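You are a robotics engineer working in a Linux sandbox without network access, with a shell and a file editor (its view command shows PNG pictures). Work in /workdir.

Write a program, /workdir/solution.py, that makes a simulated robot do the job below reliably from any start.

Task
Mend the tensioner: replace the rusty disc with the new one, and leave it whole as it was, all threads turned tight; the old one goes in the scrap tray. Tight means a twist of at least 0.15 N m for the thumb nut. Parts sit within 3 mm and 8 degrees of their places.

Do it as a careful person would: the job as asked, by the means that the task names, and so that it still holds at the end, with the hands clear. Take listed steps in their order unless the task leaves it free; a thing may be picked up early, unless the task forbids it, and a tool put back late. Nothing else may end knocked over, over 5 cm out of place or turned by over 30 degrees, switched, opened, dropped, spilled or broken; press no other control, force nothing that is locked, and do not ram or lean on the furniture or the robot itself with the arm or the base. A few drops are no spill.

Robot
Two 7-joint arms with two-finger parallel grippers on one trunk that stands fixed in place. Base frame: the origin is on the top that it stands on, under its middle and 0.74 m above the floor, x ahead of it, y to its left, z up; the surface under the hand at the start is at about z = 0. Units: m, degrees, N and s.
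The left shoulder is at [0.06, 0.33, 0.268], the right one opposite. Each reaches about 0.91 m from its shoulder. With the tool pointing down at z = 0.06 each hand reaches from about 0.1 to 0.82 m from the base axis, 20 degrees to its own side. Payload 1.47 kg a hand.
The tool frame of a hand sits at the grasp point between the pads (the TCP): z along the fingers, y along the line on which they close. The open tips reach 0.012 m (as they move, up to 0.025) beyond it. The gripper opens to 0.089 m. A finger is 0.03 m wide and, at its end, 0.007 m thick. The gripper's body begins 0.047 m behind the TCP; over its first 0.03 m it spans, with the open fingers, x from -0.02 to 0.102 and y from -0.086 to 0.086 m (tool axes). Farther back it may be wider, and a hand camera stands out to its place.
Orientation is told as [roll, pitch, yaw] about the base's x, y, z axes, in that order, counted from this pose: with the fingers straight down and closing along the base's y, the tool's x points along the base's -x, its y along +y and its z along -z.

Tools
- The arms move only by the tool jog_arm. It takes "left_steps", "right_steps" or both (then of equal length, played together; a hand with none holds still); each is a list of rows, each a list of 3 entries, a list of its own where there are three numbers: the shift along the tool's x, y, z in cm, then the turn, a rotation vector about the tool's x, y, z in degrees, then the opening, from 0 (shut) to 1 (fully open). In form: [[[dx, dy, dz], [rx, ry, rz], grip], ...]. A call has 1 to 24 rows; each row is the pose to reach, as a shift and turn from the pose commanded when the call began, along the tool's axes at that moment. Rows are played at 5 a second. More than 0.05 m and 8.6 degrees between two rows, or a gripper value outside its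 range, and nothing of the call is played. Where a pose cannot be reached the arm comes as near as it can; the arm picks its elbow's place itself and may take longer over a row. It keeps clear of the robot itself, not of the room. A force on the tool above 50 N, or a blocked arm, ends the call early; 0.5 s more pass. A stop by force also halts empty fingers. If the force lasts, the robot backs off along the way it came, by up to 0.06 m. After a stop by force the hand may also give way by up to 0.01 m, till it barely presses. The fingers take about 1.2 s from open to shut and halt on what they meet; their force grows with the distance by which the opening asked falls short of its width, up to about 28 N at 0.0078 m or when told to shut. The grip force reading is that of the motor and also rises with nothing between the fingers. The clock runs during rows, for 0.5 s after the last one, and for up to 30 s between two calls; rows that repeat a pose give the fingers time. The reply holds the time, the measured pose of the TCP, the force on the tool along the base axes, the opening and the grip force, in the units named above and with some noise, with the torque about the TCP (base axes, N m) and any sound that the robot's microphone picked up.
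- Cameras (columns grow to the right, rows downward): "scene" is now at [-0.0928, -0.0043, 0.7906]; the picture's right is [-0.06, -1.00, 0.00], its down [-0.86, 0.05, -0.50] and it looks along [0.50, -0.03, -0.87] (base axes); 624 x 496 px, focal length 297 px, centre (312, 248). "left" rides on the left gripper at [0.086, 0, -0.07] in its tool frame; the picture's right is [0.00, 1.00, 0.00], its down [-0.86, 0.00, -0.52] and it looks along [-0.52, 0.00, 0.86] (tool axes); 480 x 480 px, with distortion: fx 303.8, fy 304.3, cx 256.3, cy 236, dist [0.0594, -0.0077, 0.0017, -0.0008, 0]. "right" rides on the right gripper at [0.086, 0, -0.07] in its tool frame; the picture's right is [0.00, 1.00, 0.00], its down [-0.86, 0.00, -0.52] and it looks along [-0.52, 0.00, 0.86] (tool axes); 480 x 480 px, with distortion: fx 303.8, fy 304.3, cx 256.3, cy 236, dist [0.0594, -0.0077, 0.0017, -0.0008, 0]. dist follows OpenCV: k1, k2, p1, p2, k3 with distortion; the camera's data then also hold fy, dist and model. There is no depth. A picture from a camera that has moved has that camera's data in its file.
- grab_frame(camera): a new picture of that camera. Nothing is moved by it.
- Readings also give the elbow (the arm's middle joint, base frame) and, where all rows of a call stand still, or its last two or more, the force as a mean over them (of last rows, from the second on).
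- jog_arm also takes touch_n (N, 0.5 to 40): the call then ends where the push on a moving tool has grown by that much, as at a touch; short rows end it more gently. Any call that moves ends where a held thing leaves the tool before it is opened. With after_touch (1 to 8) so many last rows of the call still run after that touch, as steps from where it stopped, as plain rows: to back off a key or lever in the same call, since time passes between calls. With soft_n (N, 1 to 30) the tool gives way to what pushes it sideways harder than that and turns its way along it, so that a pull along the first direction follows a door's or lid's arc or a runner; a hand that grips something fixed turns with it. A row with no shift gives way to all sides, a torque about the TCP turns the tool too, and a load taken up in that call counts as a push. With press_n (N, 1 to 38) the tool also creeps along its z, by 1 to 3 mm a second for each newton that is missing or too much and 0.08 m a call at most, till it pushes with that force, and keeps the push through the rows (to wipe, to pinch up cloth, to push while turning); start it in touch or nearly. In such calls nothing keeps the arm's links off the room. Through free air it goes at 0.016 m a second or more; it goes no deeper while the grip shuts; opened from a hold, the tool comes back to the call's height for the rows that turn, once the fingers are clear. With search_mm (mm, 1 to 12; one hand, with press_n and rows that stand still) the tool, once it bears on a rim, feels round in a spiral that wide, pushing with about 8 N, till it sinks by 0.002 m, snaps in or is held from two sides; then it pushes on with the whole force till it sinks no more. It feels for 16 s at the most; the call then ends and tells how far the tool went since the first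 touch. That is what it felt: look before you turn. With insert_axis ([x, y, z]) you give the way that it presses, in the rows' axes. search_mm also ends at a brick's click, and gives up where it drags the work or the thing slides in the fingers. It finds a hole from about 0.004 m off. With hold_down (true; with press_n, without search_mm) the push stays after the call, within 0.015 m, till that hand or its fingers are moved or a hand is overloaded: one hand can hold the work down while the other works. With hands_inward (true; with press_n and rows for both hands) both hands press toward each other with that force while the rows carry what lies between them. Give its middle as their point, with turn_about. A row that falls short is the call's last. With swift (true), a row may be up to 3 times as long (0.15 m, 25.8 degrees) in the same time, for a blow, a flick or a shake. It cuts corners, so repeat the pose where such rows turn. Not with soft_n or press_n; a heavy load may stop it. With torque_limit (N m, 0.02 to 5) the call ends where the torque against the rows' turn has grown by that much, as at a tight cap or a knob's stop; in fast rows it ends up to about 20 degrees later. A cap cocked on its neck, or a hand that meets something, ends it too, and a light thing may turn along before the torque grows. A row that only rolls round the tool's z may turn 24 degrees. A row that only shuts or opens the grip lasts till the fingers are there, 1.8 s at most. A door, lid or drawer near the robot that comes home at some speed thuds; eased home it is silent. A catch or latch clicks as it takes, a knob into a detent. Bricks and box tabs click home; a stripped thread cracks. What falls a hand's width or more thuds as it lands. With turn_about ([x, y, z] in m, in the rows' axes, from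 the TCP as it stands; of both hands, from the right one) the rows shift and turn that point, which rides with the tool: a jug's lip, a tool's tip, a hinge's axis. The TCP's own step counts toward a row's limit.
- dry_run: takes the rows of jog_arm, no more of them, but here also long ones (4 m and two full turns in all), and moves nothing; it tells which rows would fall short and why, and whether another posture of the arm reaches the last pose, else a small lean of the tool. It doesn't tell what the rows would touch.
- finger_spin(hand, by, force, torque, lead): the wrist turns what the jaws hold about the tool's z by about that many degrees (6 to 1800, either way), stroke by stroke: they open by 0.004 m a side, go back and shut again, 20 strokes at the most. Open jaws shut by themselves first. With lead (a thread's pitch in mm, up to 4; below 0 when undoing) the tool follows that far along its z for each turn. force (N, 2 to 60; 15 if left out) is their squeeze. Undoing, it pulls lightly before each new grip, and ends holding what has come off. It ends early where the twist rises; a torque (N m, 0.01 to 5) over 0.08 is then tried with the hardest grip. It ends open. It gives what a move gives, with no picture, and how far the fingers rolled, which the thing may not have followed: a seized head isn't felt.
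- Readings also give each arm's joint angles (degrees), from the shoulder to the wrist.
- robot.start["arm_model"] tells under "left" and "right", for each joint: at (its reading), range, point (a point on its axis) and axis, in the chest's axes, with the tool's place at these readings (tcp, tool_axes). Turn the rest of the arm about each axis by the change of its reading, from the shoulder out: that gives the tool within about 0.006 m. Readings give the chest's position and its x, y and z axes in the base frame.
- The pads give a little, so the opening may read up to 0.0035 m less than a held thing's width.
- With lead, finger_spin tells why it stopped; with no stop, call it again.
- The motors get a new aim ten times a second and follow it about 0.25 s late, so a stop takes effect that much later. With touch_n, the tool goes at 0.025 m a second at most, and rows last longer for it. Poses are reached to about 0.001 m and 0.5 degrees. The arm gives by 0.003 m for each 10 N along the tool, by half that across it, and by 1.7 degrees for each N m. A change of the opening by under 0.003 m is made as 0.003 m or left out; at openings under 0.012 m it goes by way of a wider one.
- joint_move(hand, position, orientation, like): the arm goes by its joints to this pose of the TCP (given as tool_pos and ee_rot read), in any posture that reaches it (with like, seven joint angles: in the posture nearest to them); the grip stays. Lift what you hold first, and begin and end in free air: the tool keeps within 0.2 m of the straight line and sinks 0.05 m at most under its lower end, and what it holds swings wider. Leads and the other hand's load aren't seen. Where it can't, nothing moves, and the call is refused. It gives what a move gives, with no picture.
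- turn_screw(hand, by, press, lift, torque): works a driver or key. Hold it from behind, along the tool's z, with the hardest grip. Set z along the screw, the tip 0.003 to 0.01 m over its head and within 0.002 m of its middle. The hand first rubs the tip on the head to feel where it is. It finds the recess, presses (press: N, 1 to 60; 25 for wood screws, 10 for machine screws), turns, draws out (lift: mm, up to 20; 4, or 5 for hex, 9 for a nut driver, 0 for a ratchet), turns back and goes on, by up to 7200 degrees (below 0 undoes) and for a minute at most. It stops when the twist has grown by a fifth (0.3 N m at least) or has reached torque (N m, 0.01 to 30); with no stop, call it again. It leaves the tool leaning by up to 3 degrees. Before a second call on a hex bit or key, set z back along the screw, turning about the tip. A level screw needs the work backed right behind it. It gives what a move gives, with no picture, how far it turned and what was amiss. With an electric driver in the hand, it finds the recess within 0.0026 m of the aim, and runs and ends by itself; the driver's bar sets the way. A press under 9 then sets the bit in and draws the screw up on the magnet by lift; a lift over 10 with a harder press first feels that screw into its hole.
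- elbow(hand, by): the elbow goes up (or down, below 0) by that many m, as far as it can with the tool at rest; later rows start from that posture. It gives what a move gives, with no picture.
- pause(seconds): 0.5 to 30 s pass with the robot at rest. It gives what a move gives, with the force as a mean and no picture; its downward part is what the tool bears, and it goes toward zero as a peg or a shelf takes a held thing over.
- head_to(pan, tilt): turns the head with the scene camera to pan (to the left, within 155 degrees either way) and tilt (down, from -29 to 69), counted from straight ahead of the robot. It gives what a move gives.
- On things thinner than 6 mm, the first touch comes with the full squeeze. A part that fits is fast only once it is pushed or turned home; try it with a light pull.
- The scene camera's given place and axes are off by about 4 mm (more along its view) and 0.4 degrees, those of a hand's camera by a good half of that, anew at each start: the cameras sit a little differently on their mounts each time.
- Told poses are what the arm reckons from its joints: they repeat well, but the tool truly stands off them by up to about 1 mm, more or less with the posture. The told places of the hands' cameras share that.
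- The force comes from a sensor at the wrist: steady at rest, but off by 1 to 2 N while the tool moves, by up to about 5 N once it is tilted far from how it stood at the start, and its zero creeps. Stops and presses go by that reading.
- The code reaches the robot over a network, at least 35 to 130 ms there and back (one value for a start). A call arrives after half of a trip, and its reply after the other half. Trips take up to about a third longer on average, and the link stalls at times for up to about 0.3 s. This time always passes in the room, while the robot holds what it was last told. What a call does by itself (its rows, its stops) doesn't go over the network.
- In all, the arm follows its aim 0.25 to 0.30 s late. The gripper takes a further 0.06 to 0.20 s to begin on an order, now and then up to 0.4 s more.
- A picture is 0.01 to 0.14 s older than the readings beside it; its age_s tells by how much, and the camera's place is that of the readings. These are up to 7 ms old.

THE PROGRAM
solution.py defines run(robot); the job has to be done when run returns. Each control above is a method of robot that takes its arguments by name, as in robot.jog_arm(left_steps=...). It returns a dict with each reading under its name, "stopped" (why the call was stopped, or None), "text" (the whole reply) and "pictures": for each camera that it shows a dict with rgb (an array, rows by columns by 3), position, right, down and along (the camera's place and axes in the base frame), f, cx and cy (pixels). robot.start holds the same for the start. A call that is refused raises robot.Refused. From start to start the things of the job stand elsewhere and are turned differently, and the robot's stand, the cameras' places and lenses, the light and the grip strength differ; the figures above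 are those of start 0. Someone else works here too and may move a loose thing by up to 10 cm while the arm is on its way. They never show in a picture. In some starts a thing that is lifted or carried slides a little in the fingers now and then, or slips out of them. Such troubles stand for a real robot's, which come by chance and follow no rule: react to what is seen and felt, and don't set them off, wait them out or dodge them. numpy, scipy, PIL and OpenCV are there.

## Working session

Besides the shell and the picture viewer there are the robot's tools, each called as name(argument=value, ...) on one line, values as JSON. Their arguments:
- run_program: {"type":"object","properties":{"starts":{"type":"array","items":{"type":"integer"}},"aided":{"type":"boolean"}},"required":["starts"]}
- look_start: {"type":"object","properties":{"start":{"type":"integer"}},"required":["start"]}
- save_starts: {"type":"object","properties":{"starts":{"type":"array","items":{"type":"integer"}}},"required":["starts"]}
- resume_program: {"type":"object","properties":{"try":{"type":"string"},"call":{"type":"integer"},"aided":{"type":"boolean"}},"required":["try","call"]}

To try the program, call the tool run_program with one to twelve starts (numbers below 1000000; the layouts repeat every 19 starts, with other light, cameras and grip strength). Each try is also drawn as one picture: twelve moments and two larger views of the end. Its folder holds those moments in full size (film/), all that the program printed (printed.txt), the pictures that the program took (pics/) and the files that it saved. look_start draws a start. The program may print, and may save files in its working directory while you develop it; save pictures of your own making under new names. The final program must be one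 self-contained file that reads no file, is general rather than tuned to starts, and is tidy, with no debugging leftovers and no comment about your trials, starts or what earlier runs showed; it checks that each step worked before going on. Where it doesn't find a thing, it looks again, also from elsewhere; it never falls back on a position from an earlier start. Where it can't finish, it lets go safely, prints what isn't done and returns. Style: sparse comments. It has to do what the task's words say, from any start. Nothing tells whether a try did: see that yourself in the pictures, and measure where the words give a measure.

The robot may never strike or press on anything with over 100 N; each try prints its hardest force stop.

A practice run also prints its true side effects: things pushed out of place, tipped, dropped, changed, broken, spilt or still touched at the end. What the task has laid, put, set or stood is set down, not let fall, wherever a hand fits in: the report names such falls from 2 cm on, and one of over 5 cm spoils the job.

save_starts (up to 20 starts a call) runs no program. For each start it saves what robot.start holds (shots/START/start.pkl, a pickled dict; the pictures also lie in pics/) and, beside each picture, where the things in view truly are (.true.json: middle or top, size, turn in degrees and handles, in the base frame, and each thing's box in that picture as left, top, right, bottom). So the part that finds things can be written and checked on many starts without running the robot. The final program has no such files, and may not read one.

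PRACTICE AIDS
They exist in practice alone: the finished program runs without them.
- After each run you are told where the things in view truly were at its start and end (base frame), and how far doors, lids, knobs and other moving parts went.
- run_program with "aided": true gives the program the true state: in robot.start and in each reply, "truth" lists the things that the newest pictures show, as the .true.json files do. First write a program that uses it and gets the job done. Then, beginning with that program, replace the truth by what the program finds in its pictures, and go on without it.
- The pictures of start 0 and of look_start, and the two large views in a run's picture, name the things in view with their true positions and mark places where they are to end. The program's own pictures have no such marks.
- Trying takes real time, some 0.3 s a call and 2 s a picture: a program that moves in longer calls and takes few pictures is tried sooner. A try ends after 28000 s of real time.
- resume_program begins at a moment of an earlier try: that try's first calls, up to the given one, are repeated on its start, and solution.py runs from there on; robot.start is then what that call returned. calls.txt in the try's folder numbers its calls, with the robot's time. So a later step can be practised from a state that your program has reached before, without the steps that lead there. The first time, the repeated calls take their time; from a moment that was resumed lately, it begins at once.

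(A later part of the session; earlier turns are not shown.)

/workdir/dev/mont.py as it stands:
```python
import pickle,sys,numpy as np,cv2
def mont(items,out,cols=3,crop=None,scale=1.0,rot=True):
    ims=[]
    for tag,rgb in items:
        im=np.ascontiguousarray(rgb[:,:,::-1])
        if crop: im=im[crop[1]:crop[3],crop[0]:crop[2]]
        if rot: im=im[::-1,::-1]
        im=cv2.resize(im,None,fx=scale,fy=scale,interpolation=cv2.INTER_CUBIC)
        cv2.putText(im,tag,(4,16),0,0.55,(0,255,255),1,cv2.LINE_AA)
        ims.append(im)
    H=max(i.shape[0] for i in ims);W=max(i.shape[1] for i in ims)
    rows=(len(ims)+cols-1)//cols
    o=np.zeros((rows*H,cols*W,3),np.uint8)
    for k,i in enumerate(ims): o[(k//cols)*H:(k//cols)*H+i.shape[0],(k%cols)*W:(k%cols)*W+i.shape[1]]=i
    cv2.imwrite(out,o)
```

```bash
cd /workdir && cat src/e_job.py; cat dev/build.sh dev/wrap.py dev/h.py
```

```text
WORK_YAW = 20.0
HOVER = 0.135
TIGHT = 0.24
LOOKOUTS = [(0.34, 0.02), (0.23, 0.05), (0.30, -0.14), (0.30, 0.20)]


class Job:
    def __init__(self, robot):
        self.robot = robot
        self.arm = Arm(robot, 'left')
        self.table = Table()
        self.mount, self.white = np.zeros(6), None
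        self.held, self.grasp = None, np.zeros(3)
        self.overview = {}
        self.scrapped = self.tight = False

    @property
    def post(self):
        return self.table.block.xy

    # Looking

    def look(self):
        pic = self.robot.grab_frame(camera='left')['pictures']['left']
        if self.white is None:
            pixels = pic['rgb'][:260].reshape(-1, 3) + 4.0
            self.white = np.median(pixels / pixels.mean(1, keepdims=True), 0)
        return Shot(pic, self.mount, self.white, float(self.arm.read('finger_gap')))

    def look_from(self, xy):
        self.travel(at(xy, 0.30), max(0.0, self.arm.bearing(xy) + 15))
        return self.look()

    def survey(self):
        """Find the block, the holder and the tray from above, and chart the table."""
        table, shots = self.table, {}
        best = {slab: (0.0,) for slab in (table.block, table.holder, table.tray)}
        top = CUP if table.stack[-1] is SPRING else table.stack[-1]
        for xy in LOOKOUTS:
            shot = shots[xy] = self.look_from(xy)
            for slab in best:
                for score, place, yaw in slab.candidates(shot, table.MIDDLE, 0.28, 3 if slab is table.block else 1):
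                    if slab is table.block:
                        foot, match = top.locate(shot, at(place, top.seat), 0.012)
                        score, place = min(score, match + 0.25), foot
                    if score > best[slab][0]:
                        best[slab] = (score, place, yaw)
            if len(shots) > 1 and all(found[0] > 0.75 for found in best.values()):
                break
        for slab, found in best.items():
            if found[0] < 0.55:
                raise Trouble(f'the {slab.name} is not to be seen')
            if slab.xy is None or np.linalg.norm(found[1][:2] - slab.xy) > 3 * MM:
                slab.place(*found[1:])
        table.chart(shots.values())
        self.overview = {**shots, **self.overview}
        return shots

    def calibrate(self):
        """Measure the camera's mount and the post's place from views of the nut all round."""
        low, shots, marks = self.arm.bearing(self.post), [], []
        top = NUT.seat + NUT.height
        for z, yaw in ((0.19, WORK_YAW), (0.19, low + 240), (0.125, low + 290), (0.125, low + 180), (0.125, WORK_YAW)):
            if shots:
                self.arm.turn_to(yaw)
            self.travel(at(self.post, z), yaw, floor=0.11)
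            shot = self.look()
            foot, match = NUT.locate(shot, at(self.post, NUT.seat), 0.014)
            if match < 0.3:
                raise Trouble('the nut is not where it was seen')
            hole = fit(lambda x: [(shot, *arcs([(x[2], 0, 0, 180)], at(x, top), UP, shot.eye))],
                       [*foot[:2], 3.25], [MM, MM, 0.15])
            shots.append(shot)
            marks.append(shot.project(at(hole, top)))

        def misfit(x):
            for shot in shots:
                shot.mount(x[:6])
            off = [(shot.project(at(x[6:], top)) - mark) / 0.3 for shot, mark in zip(shots, marks)]
            return np.concatenate(off + [x[:3] / 0.003, x[3:6] / 0.005])

        result = least_squares(misfit, np.r_[np.zeros(6), self.post], x_scale=MM)
        if np.abs(result.fun[:-6]).max() > 4:
            raise Trouble('the views of the nut disagree')
        self.mount, self.table.block.xy = result.x[:6], result.x[6:]
        for shot in self.overview.values():
            shot.mount(self.mount)

    def over_post(self):
        """Bring the hand over the post, wherever the block now stands, and look at it."""
        for _ in range(4):
            self.travel(at(self.post, HOVER), WORK_YAW)
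            shot = self.look()
            xy, match = find_post(shot, self.post, 0.008)
            shift = np.linalg.norm(xy - self.post)
            if match < 0.62:
                self.survey()
            elif shift > 2 * MM:
                self.table.block.xy = xy
            else:
                self.table.block.xy = xy if shift > MM else (self.post + xy) / 2
                return shot
        raise Trouble('the post is not to be seen')

    def height_on_post(self, shot, part):
        """The height of a part's foot on the post, or None if it is not there."""
        feet = np.array([at(self.post + (dx, dy), z) for z in np.arange(part.seat - 2 * MM, POST_TOP + MM, 0.4 * MM)
                         for dx in (-0.3 * MM, 0, 0.3 * MM) for dy in (-0.6 * MM, 0, 0.6 * MM)])
        scores = part.score(shot, feet)
        return feet[np.argmax(scores), 2] if scores.max() > 0.42 else None

    def spring_in_cup(self, shot, foot):
        coils = arcs([(8.3, 15, 0, 60), (8.3, 19, 0, 60)], foot, UP, shot.eye)[0]
        return brass(*shot.colour(coils)).mean() < 0.2

    # Moving

    def travel(self, pos, yaw, floor=0.11):
        """Go to pos, keeping the fingertips above floor on the way and the hand over what stands there."""
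        arm = self.arm
        points = hand_points(float(arm.read('finger_gap')))
        if self.held:
            points = np.vstack([points, arcs([(self.held.radius / MM, 0, 0, 180), (0, 0, 0, 30)],
                                             self.grasp, -UP, np.ones(3))[0]])
        if np.linalg.norm(pos[:2] - arm.pos[:2]) < 4 * MM and abs(yaw - arm.yaw) < 3:
            if np.linalg.norm(pos - arm.pos) > 0.3 * MM:
                arm.move(pos, yaw)
            return
        way = arm.line(pos, yaw, 0.0, step=0.015 if self.held else 0.03)
        way = [(arm.pos, arm.rot)] + way
        need = np.full(len(way), floor + points[:, 2].max())
        if self.table.wall is not None:
            for i, (p, r) in enumerate(way):
                need[i] = max(need[i], p[2] - self.table.room(p + points @ r.T, 0.012, [self.held]) + 0.008)
        need = np.maximum(need, [p[2] for p, _ in way])
        need = np.maximum(need, np.maximum(np.r_[need[1:], 0], np.r_[0, need[:-1]]) - 0.008)
        need = np.minimum(np.maximum.accumulate(need), np.maximum.accumulate(need[::-1])[::-1])
        path, last = [], arm.pos
        for p, r in [(at(p, z), r) for (p, r), z in zip(way, need)] + way[-1:]:
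            n = int(np.ceil(np.linalg.norm(p - last) / (0.02 if self.held else 0.04)))
            path += [(last + (p - last) * (i + 1) / n, r) for i in range(n)] or [(p, r)]
            last = p
        arm.follow(path)

    def best_yaw(self, part, pos, gap):
        """The hand's turn, nearest the usual one, that leaves it room at pos."""
        low = self.arm.bearing(pos)
        yaws = sorted((y for y in WORK_YAW + np.arange(-90, 340, 10) if low + 20 < y < low + 335),
                      key=lambda y: abs(y - WORK_YAW))
        for margin in (0.012, 0.007, 0.003, 0.0):
            rooms = self.table.room(np.array([pos + hand_points(gap) @ attitude(y).T for y in yaws]), margin,
                                    [part, SPRING] if part is CUP else [part])
            if rooms.max() > -MM:
                return yaws[np.argmax(rooms > -MM)], margin
        return yaws[np.argmax(rooms)], -1

    # Taking and leaving parts

    def close_on(self, part, foot, tips):
        """Lower the open fingers round a part and grip it."""
        arm = self.arm
        target = at(foot, tips + reach(2 * part.radius))
        if arm.feel(target, step=5 * MM):
            if arm.pos[2] > target[2] + 2 * MM:
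                raise Trouble(f'the fingers met something beside the {part.name}')
            arm.move(at(foot, arm.pos[2] + 0.7 * MM))
        arm.grip(part)
        pos, rot = arm.measured()
        self.held, self.grasp = part, rot.T @ (foot - pos) * (1, 0, 1)

    def unscrew(self, foot):
        arm = self.arm
        start = arm.bearing(self.post) + 40
        arm.turn_to(start)
        self.close_on(NUT, foot, foot[2] + NUT.tips)
        risen = foot[2] - NUT.seat
        for _ in range(18):
            if arm.roll(-270, -0.75 * PITCH):
                raise Trouble('the nut would not turn')
            risen += 0.75 * PITCH
            here = at(self.post, arm.pos[2])
            if risen > 4.5 * MM:
                if not arm.feel(here + 4 * MM * UP, force=4, step=2 * MM):
                    arm.move(at(self.post, HOVER))
                    arm.turn_to(WORK_YAW)
                    return
                arm.move(here)
            arm.fingers(2 * NUT.radius + 0.008)
            arm.turn_to(start)
            arm.grip(NUT)
        raise Trouble('the nut does not come off')

    def take_off(self, part):
        arm, stack = self.arm, self.table.stack
        arm.fingers(2 * part.radius + 0.014)
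        z = self.height_on_post(self.over_post(), part)
        if z is None:
            del stack[stack.index(part):]
            raise Trouble(f'the {part.name} is not on the post')
        foot = at(self.post, z if z > part.seat + 2.5 * MM else part.seat)
        if part is NUT:
            self.tight = False
            self.unscrew(foot)
        else:
            self.close_on(part, foot, max(foot[2] + part.tips, OLD.seat))
            if arm.feel(arm.pos + 6 * MM * UP, force=5):
                raise Trouble(f'the {part.name} does not lift')
            arm.move(at(self.post, POST_TOP + 0.008), point=self.grasp, step=0.015)
        del stack[stack.index(part):]

    def free_spot(self, part):
        """A bare place near the block, with room for the hand."""
        table, cells = self.table, self.table.cells[::7]
        space = np.minimum(table.lookup(table.free, cells),
                           np.min([slab.outside(cells) for slab in (table.block, table.holder, table.tray)], 0))
        for other, (foot, _) in table.loose.items():
            space = np.minimum(space, np.linalg.norm((cells - foot)[:, :2], axis=1) - other.radius)
        reachable = (cells[:, 0] > 0.17) & (np.linalg.norm(cells[:, :2] - (0.06, 0.33), axis=1) > 0.22)
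        cost = np.linalg.norm(cells[:, :2] - self.post, axis=1) + 6 * (0.046 - space).clip(0) + ~reachable
        for i in np.argsort(cost)[:400:4]:
            pos = at(cells[i], part.tips + reach(2 * part.radius))
            if self.best_yaw(part, pos, 2 * part.radius + 0.014) == (WORK_YAW, 0.012):
                return cells[i]
        raise Trouble('no room on the table')

    def set_down(self, spot):
        arm, part = self.arm, self.held
        arm.move(spot + 0.012 * UP, point=self.grasp, step=0.015)
        if not arm.feel(spot - 5 * MM * UP, step=2 * MM, point=self.grasp):
            raise Trouble('the table is not where it should be')
        arm.fingers(2 * part.radius + 0.012)
        self.held = None
        self.table.loose[part] = (spot, UP)
        arm.move(at(arm.pos, spot[2] + 0.06))
        return self.refind(part, self.look(), 0.012)

    def refind(self, part, shot, half):
        foot, match = part.locate(shot, self.table.loose[part][0], half)
        if match < 0.55:
            del self.table.loose[part]
            return False
        self.table.loose[part] = (foot, UP)
        return True

    def park(self):
        part = self.held
        for _ in range(4):
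            spot = self.free_spot(part)
            self.travel(at(spot, 0.05) - attitude(WORK_YAW) @ self.grasp, WORK_YAW, floor=0.035)
            patch = grid(spot, 0.016, 0.004, 0)
            if bare_table(self.look(), patch).mean() > 0.6:
                return self.set_down(spot)
            self.survey()
        raise Trouble('no bare place on the table')

    def scrap(self):
        tray = self.table.tray
        for _ in range(4):
            self.travel(at(tray.xy, HOVER), WORK_YAW, floor=0.035)
            match, xy, yaw = tray.candidates(self.look(), tray.xy, 0.02)[0]
            if match > 0.6 and np.linalg.norm(xy - tray.xy) < 0.01:
                tray.place(xy, yaw)
                break
            self.survey()
        else:
            raise Trouble('the tray is not to be seen')
        pos = at(tray.xy, 4 * MM + self.grasp[2])
        self.travel(pos + 0.035 * UP, self.best_yaw(OLD, pos, 0.044)[0], floor=0.035)
        self.scrapped = self.set_down(at(tray.xy, 4 * MM))

    def seek(self, part):
        """Find a part that is not where it was last seen."""
        table = self.table
        shots = self.survey()
        places = []
        for shot in shots.values():
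            feet = grid(table.MIDDLE, 0.3, 1.5 * MM, 0)
            feet = feet[shot.sees(feet) & (feet[:, 0] < table.wall)]
            feet[:, 2] = table.floor(feet)
            feet = np.vstack([feet, grid(table.holder.xy, 6 * MM, 1.5 * MM, 0.016)])
            scores = np.concatenate([part.score(shot, f, blur=1.0) for f in np.array_split(feet, 40)])
            places.append((scores.max(), feet[np.argmax(scores)]))
        score, foot = max(places, key=lambda p: p[0])
        if score < 0.45:
            raise GiveUp(f'the {part.name} is lost')
        table.loose[part] = (foot, UP)

    def pick_up(self, part):
        arm, table = self.arm, self.table
        gap = 2 * part.radius + 0.014
        arm.fingers(gap)
        for _ in range(6):
            if part not in table.loose:
                self.seek(part)
            foot = table.loose[part][0]
            tips = max(foot[2] + part.tips, table.floor(foot) + 0.6 * MM)
            yaw, _ = self.best_yaw(part, at(foot, tips + reach(gap)), gap)
            self.travel(at(foot, max(foot[2] + part.height, 0.026) + 0.032), yaw)
            if self.refind(part, self.look(), 0.015) and np.linalg.norm(table.loose[part][0] - foot) < 3 * MM:
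                break
        else:
            raise Trouble(f'the {part.name} is not to be seen')
        foot = table.loose[part][0]
        arm.move(at(foot, arm.pos[2]))
        self.close_on(part, foot, tips)
        self.seen, match = self.in_hand(self.look())
        if match < 0.35:
            raise Trouble(f'the {part.name} sits badly in the fingers')
        self.grasp = self.seen.copy()
        del table.loose[part]
        arm.move(arm.pos + 0.02 * UP, step=0.008)

    def in_hand(self, shot):
        """Where the held part's foot seems to be in the tool frame, taken at its known depth."""
        pos, rot = self.arm.measured()
        foot, match = self.held.locate(shot, pos + rot @ self.grasp, 6 * MM, -rot[:, 2], self.held.held)
        return rot.T @ (foot - pos), match

    def put_on(self, part):
        arm, table = self.arm, self.table
        self.travel(at(self.post, HOVER), WORK_YAW, floor=0.035)
        seen, match = self.in_hand(self.over_post())
        slide = seen[0] - self.seen[0]
        self.grasp = seen if slide < 0.8 * MM else self.seen + slide * UP
        if part is NUT:
            arm.turn_to(arm.bearing(self.post) + 310)
        arm.move(at(self.post, POST_TOP + 5 * MM), point=self.grasp, step=0.01)
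        end = POST_TOP - 8 * MM if part is NUT else part.seat - 2 * MM
        way = arm.line(at(self.post, POST_TOP - 4 * MM), step=1.6 * MM, point=self.grasp)
        way += [(way[-1][0] - UP * d, arm.rot) for d in np.linspace(0, POST_TOP - 4 * MM - end, 13)[1:]]
        arm.play(way, touch_n=2.0)
        limit = POST_TOP - 1.5 * MM if part is NUT else part.seat + 6 * MM
        if self.foot_height() > limit:
            arm.press(6, search_mm=3)
        if part is NUT:
            table.stack.append(NUT)
            return self.screw_on()
        if self.foot_height() > limit:
            raise Trouble(f'the {part.name} does not go down the post')
        arm.fingers(2 * part.radius + 0.012)
        self.held = None
        table.stack.append(part)
        arm.move(at(arm.pos, HOVER))
        shot = self.over_post()
        z = self.height_on_post(shot, part)
        if z is None or z > part.seat + 4 * MM:
            raise GiveUp(f'the {part.name} does not sit')
        if part is CUP and self.spring_in_cup(shot, at(self.post, CUP.seat)):
            table.stack.append(SPRING)

    def foot_height(self):
        pos, rot = self.arm.measured()
        return (pos + rot @ self.grasp)[2]

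    def screw_on(self):
        arm = self.arm
        start = arm.yaw
        arm.follow(arm.line(at(self.post, self.foot_height() - 1.2 * PITCH), start - 270, point=self.grasp))
        z = arm.pos[2]
        if not arm.feel(arm.pos + 3 * MM * UP, force=3, step=1.5 * MM):
            raise GiveUp('the thread has not caught')
        self.held = None
        for _ in range(14):
            arm.fingers(2 * NUT.radius + 0.008)
            arm.turn_to(start)
            arm.move(at(self.post, z), start, 0)
            idle = arm.read('torque')[2]
            arm.grip(NUT)
            stopped = arm.roll(270, 0.75 * PITCH, rate=12, torque_limit=0.09)
            if (stopped or arm.read('torque')[2] - idle > 0.07) and self.twist(idle) > TIGHT - 0.05:
                self.tight = True
                break
            z = max(z - (start - arm.yaw) / 360 * PITCH, NUT.seat + NUT.tips + reach(2 * NUT.radius) - 0.5 * MM)
        arm.fingers(0.04)
        arm.move(at(arm.pos, HOVER))
        arm.turn_to(WORK_YAW)
        self.height_on_post(self.over_post(), NUT)

    def twist(self, idle):
        """Turn the nut on by small steps till it is tight; returns the greatest twist felt."""
        arm, peak = self.arm, 0.0
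        for i in range(12):
            if arm.yaw < arm.bearing(arm.pos) + 16:
                break
            arm.roll(4)
            torque = arm.read('torque')[2] - idle
            peak = max(peak, torque)
            if peak > TIGHT or torque < peak - 0.06 or (i > 2 and peak < 0.06):
                break
        return peak

    # The job

    def prepare(self):
        Arm(self.robot, 'right').swing([0, -30, 0, 112, 0, 98, -140])
        self.arm.swing(self.arm.joints_for(at(LOOKOUTS[0], 0.30), attitude(0)))
        self.survey()
        self.calibrate()
        self.table.loose[NEW] = (at(self.table.holder.xy, 0.016), UP)

    def step(self):
        """Do the next thing that is due; returns False when nothing is."""
        fitted = self.table.stack[1:]
        if fitted != MENDED[:len(fitted)]:
            part = CUP if fitted[-1] is SPRING else fitted[-1]
            self.take_off(part)
            self.scrap() if part is OLD else self.park()
        elif not self.scrapped:
            self.pick_up(OLD)
            self.scrap()
        elif len(fitted) < len(MENDED):
            self.pick_up(MENDED[len(fitted)])
            self.put_on(MENDED[len(fitted)])
        else:
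            return False
        return True

    def regroup(self, trouble):
        arm, part = self.arm, self.held
        arm.fingers(float(arm.read('finger_gap')) + 0.012 if arm.width else 0.046)
        self.held = None
        arm.move(at(arm.pos, max(arm.pos[2], HOVER)))
        if part and part not in self.table.stack and isinstance(trouble, Dropped):
            self.table.loose.pop(part, None)
            shot = self.over_post()
            if self.height_on_post(shot, part) is not None:
                self.table.stack.append(part)
                if part is CUP and self.spring_in_cup(shot, at(self.post, CUP.seat)):
                    self.table.stack.append(SPRING)

    def work(self):
        self.prepare()
        for _ in range(20):
            try:
                if not self.step():
                    break
            except Trouble as trouble:
                print('trouble:', trouble)
                self.regroup(trouble)
        self.travel(at(LOOKOUTS[0], 0.30), 0)


def run(robot):
    job = Job(robot)
    try:
        job.work()
    except (GiveUp, Trouble) as why:
        print('Not done:', why)
#!/bin/bash
# usage: build.sh [final|dev] [experiment file]
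cd /workdir
python3 - "$@" <<'P'
import sys,glob
parts=[open(f).read().rstrip('\n')+'\n' for f in sorted(glob.glob('src/[a-z]_*.py'))]
s='\n\n'.join(parts)
if len(sys.argv)<2 or sys.argv[1]!='final':
    if len(sys.argv)>2: s+='\n\n'+open(sys.argv[2]).read()
    s+=open('dev/wrap.py').read()
compile(s,'solution.py','exec')
open('solution.py','w').write(s); print(len(s.split('\n')),'lines')
P


import inspect as _inspect, pickle as _pickle, traceback as _tb, os as _os
_run = run
_LOG, _OUT = [], []
def _f(v):
    if isinstance(v, (tuple, list)): return '(' + ', '.join(_f(a) for a in v) + ')'
    if isinstance(v, np.ndarray): return str(np.round(v * (1000 if np.abs(v).max() < 0.9 else 1), 1))
    if isinstance(v, (float, np.floating)): return '%.4g' % v
    if isinstance(v, (Part, Slab)): return v.name
    if isinstance(v, (Shot, dict)): return '.'
    return str(v)
def _say(*a): _OUT.append(' '.join(str(x) for x in a))
def _spy(owner, name, args=True):
    f = getattr(owner, name, None) if not isinstance(owner, dict) else owner.get(name)
    if f is None: return
    def g(*a, **k):
        r = f(*a, **k)
        _say('      =', name, _f([x for x in a if isinstance(x, (Part, Slab))]), _f(r))
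        return r
    if isinstance(owner, dict): owner[name] = g
    else: setattr(owner, name, g)
class _Robot:
    def __init__(s, r): s._r, s.start, s.Refused, s.n, s.last, s.T = r, r.start, r.Refused, 0, r.start, {}
    def __getattr__(s, name):
        def call(**k):
            where = [f.function for f in _inspect.stack(0)[1:] if f.function not in ('g', '_nsend', '_run_code', '_run_module_as_main', 'move', 'send', 'play', 'follow', 'run', 'work', 'step', '<module>')][:3]
            arm = _JOB[0].arm if _JOB else None
            r = getattr(s._r, name)(**k); s.n += 1
            if name == 'grab_frame':
                t = r.get('truth'); t = t.get('things') if isinstance(t, dict) else t
                j = _JOB[0]; ch = []
                for x in t or []:
                    if 'centre' not in x: continue
                    o = s.T.get(x['name']); s.T[x['name']] = x
                    if o and (np.abs(np.subtract(o['centre'], x['centre'])).max() > 0.0011 or abs(o['tilt'] - x['tilt']) > 1):
                        ch.append('%s %s y%d t%d' % (x['name'], np.round(np.array(x['centre']) * 1000).astype(int), x['yaw'], x['tilt']))
                _LOG.append(dict(n=s.n, where=where, cam=k['camera'], truth=t, read={a: b for a, b in s.last.items() if a not in ('pictures', 'truth', 'arm_model')},
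                                 mount=j.mount.copy(), white=j.white, post=None if j.post is None else j.post.copy(), held=j.held and j.held.name, grasp=j.grasp.copy(),
                                 stack=[p.name for p in j.table.stack]))
                _say('%3d PIC' % s.n, '<'.join(where[1:]), '; '.join(ch))
            else:
                s.last = r; h = 'right' if 'right_steps' in k or k.get('hand') == 'right' else 'left'
                extra = [l for l in r['text'].split('\n') if not l.startswith(('left_', 'right_', 'clock', 'chest', 'head pan', 'left joints', 'right joints'))]
                _say('%3d %5.1f' % (s.n, r['clock']), '<'.join(where), _f(np.array(r[h + '_tool_pos'])), r[h + '_ee_rot'], 'F', r[h + '_force'], 'T', r[h + '_torque'][2], 'g', r[h + '_finger_gap'],
                     'q3 %d q7 %d' % (r[h + '_joint angles'][2], r[h + '_joint angles'][6]), ' | '.join(e.split('; the commanded pose')[0].replace('the force on the tool changed by as much as was asked', 'touch') for e in extra))
            return r
        return call
_JOB = []
_init = Job.__init__
def _newinit(self, robot):
    _init(self, robot); _JOB.append(self)
Job.__init__ = _newinit
_print = print
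def print(*a):
    _say('!!!', *a); _print('[%d]' % _ROB[0].n, *a)
_tinit = Trouble.__init__
def _newt(self, *a):
    _tinit(self, *a); print('T:', type(self).__name__, *a)
Trouble.__init__ = _newt
_ROB = []
_send = Arm.send
def _nsend(self, rows, pos, rot, **o):
    r = _send(self, rows, pos, rot, **o)
    if not r and not o.get('press_n'): _OUT[-1] += ' e' + _f(self.measured()[0] - self.pos)
    return r
Arm.send = _nsend
for _n in ('height_on_post', 'spring_in_cup', 'in_hand', 'best_yaw_', 'free_spot', 'foot_height', 'dial_error', 'examine', 'suspects', 'twist'): _spy(Job, _n)
_spy(Part, 'locate'); _spy(globals(), 'find_post')
def run(robot):
    _ROB.append(_Robot(robot))
    try:
        (globals().get('experiment') or _run)(_ROB[0])
    except BaseException:
        _print(_tb.format_exc()[-900:])
    j = _JOB[0]
    _say('mount', j.mount * 1000, 'wall', j.table.wall)
    _print('END', _ROB[0].last['clock'], [p.name for p in j.table.stack[1:]] == [p.name for p in MENDED], 'tight', j.tight, 'scrapped', j.scrapped)
    open('trace.txt', 'w').write('\n'.join(_OUT) + '\n'); _pickle.dump(_LOG, open('log.pkl', 'wb'))
import sys,pickle,glob,time
sys.path.insert(0,'/workdir/dev')
import numpy as np,cv2
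from mont import mont
def load_src(*names):
    g={}
    for n in names: exec(compile(open('/workdir/src/'+n+'.py').read(),n,'exec'),g)
    return g
def T(e):
    t=e['truth']
    if isinstance(t,dict): t=t['things']
    return {x['name']:x for x in t if 'centre' in x}
def log(s,run='006'): return pickle.load(open(f'/workdir/runs/{run}_start{s}/log.pkl','rb'))
def draw(shot,P=None,centre=None,half=50,S=4,tag='',gain=1.0,col=(0,255,0)):
    im=shot.pic['rgb']
    if gain!=1: im=(255*(im/255.)**(1/gain)).astype(np.uint8)
    c=np.round(shot.project(np.array(centre if centre is not None else P.mean(0)))).astype(int)
    M=np.array([[S,0,-(c[0]-half)*S],[0,S,-(c[1]-half)*S]],float)
    o=cv2.warpAffine(im,M,(int(2*half*S),int(2*half*S)),flags=cv2.INTER_CUBIC)
    if P is not None:
        for q in (shot.project(P)-(c-half))*S: cv2.circle(o,tuple(np.round(q*16).astype(int)),12,col,-1,cv2.LINE_AA,4)
    return (tag,o)
np.set_printoptions(precision=2,suppress=True,linewidth=170)
```

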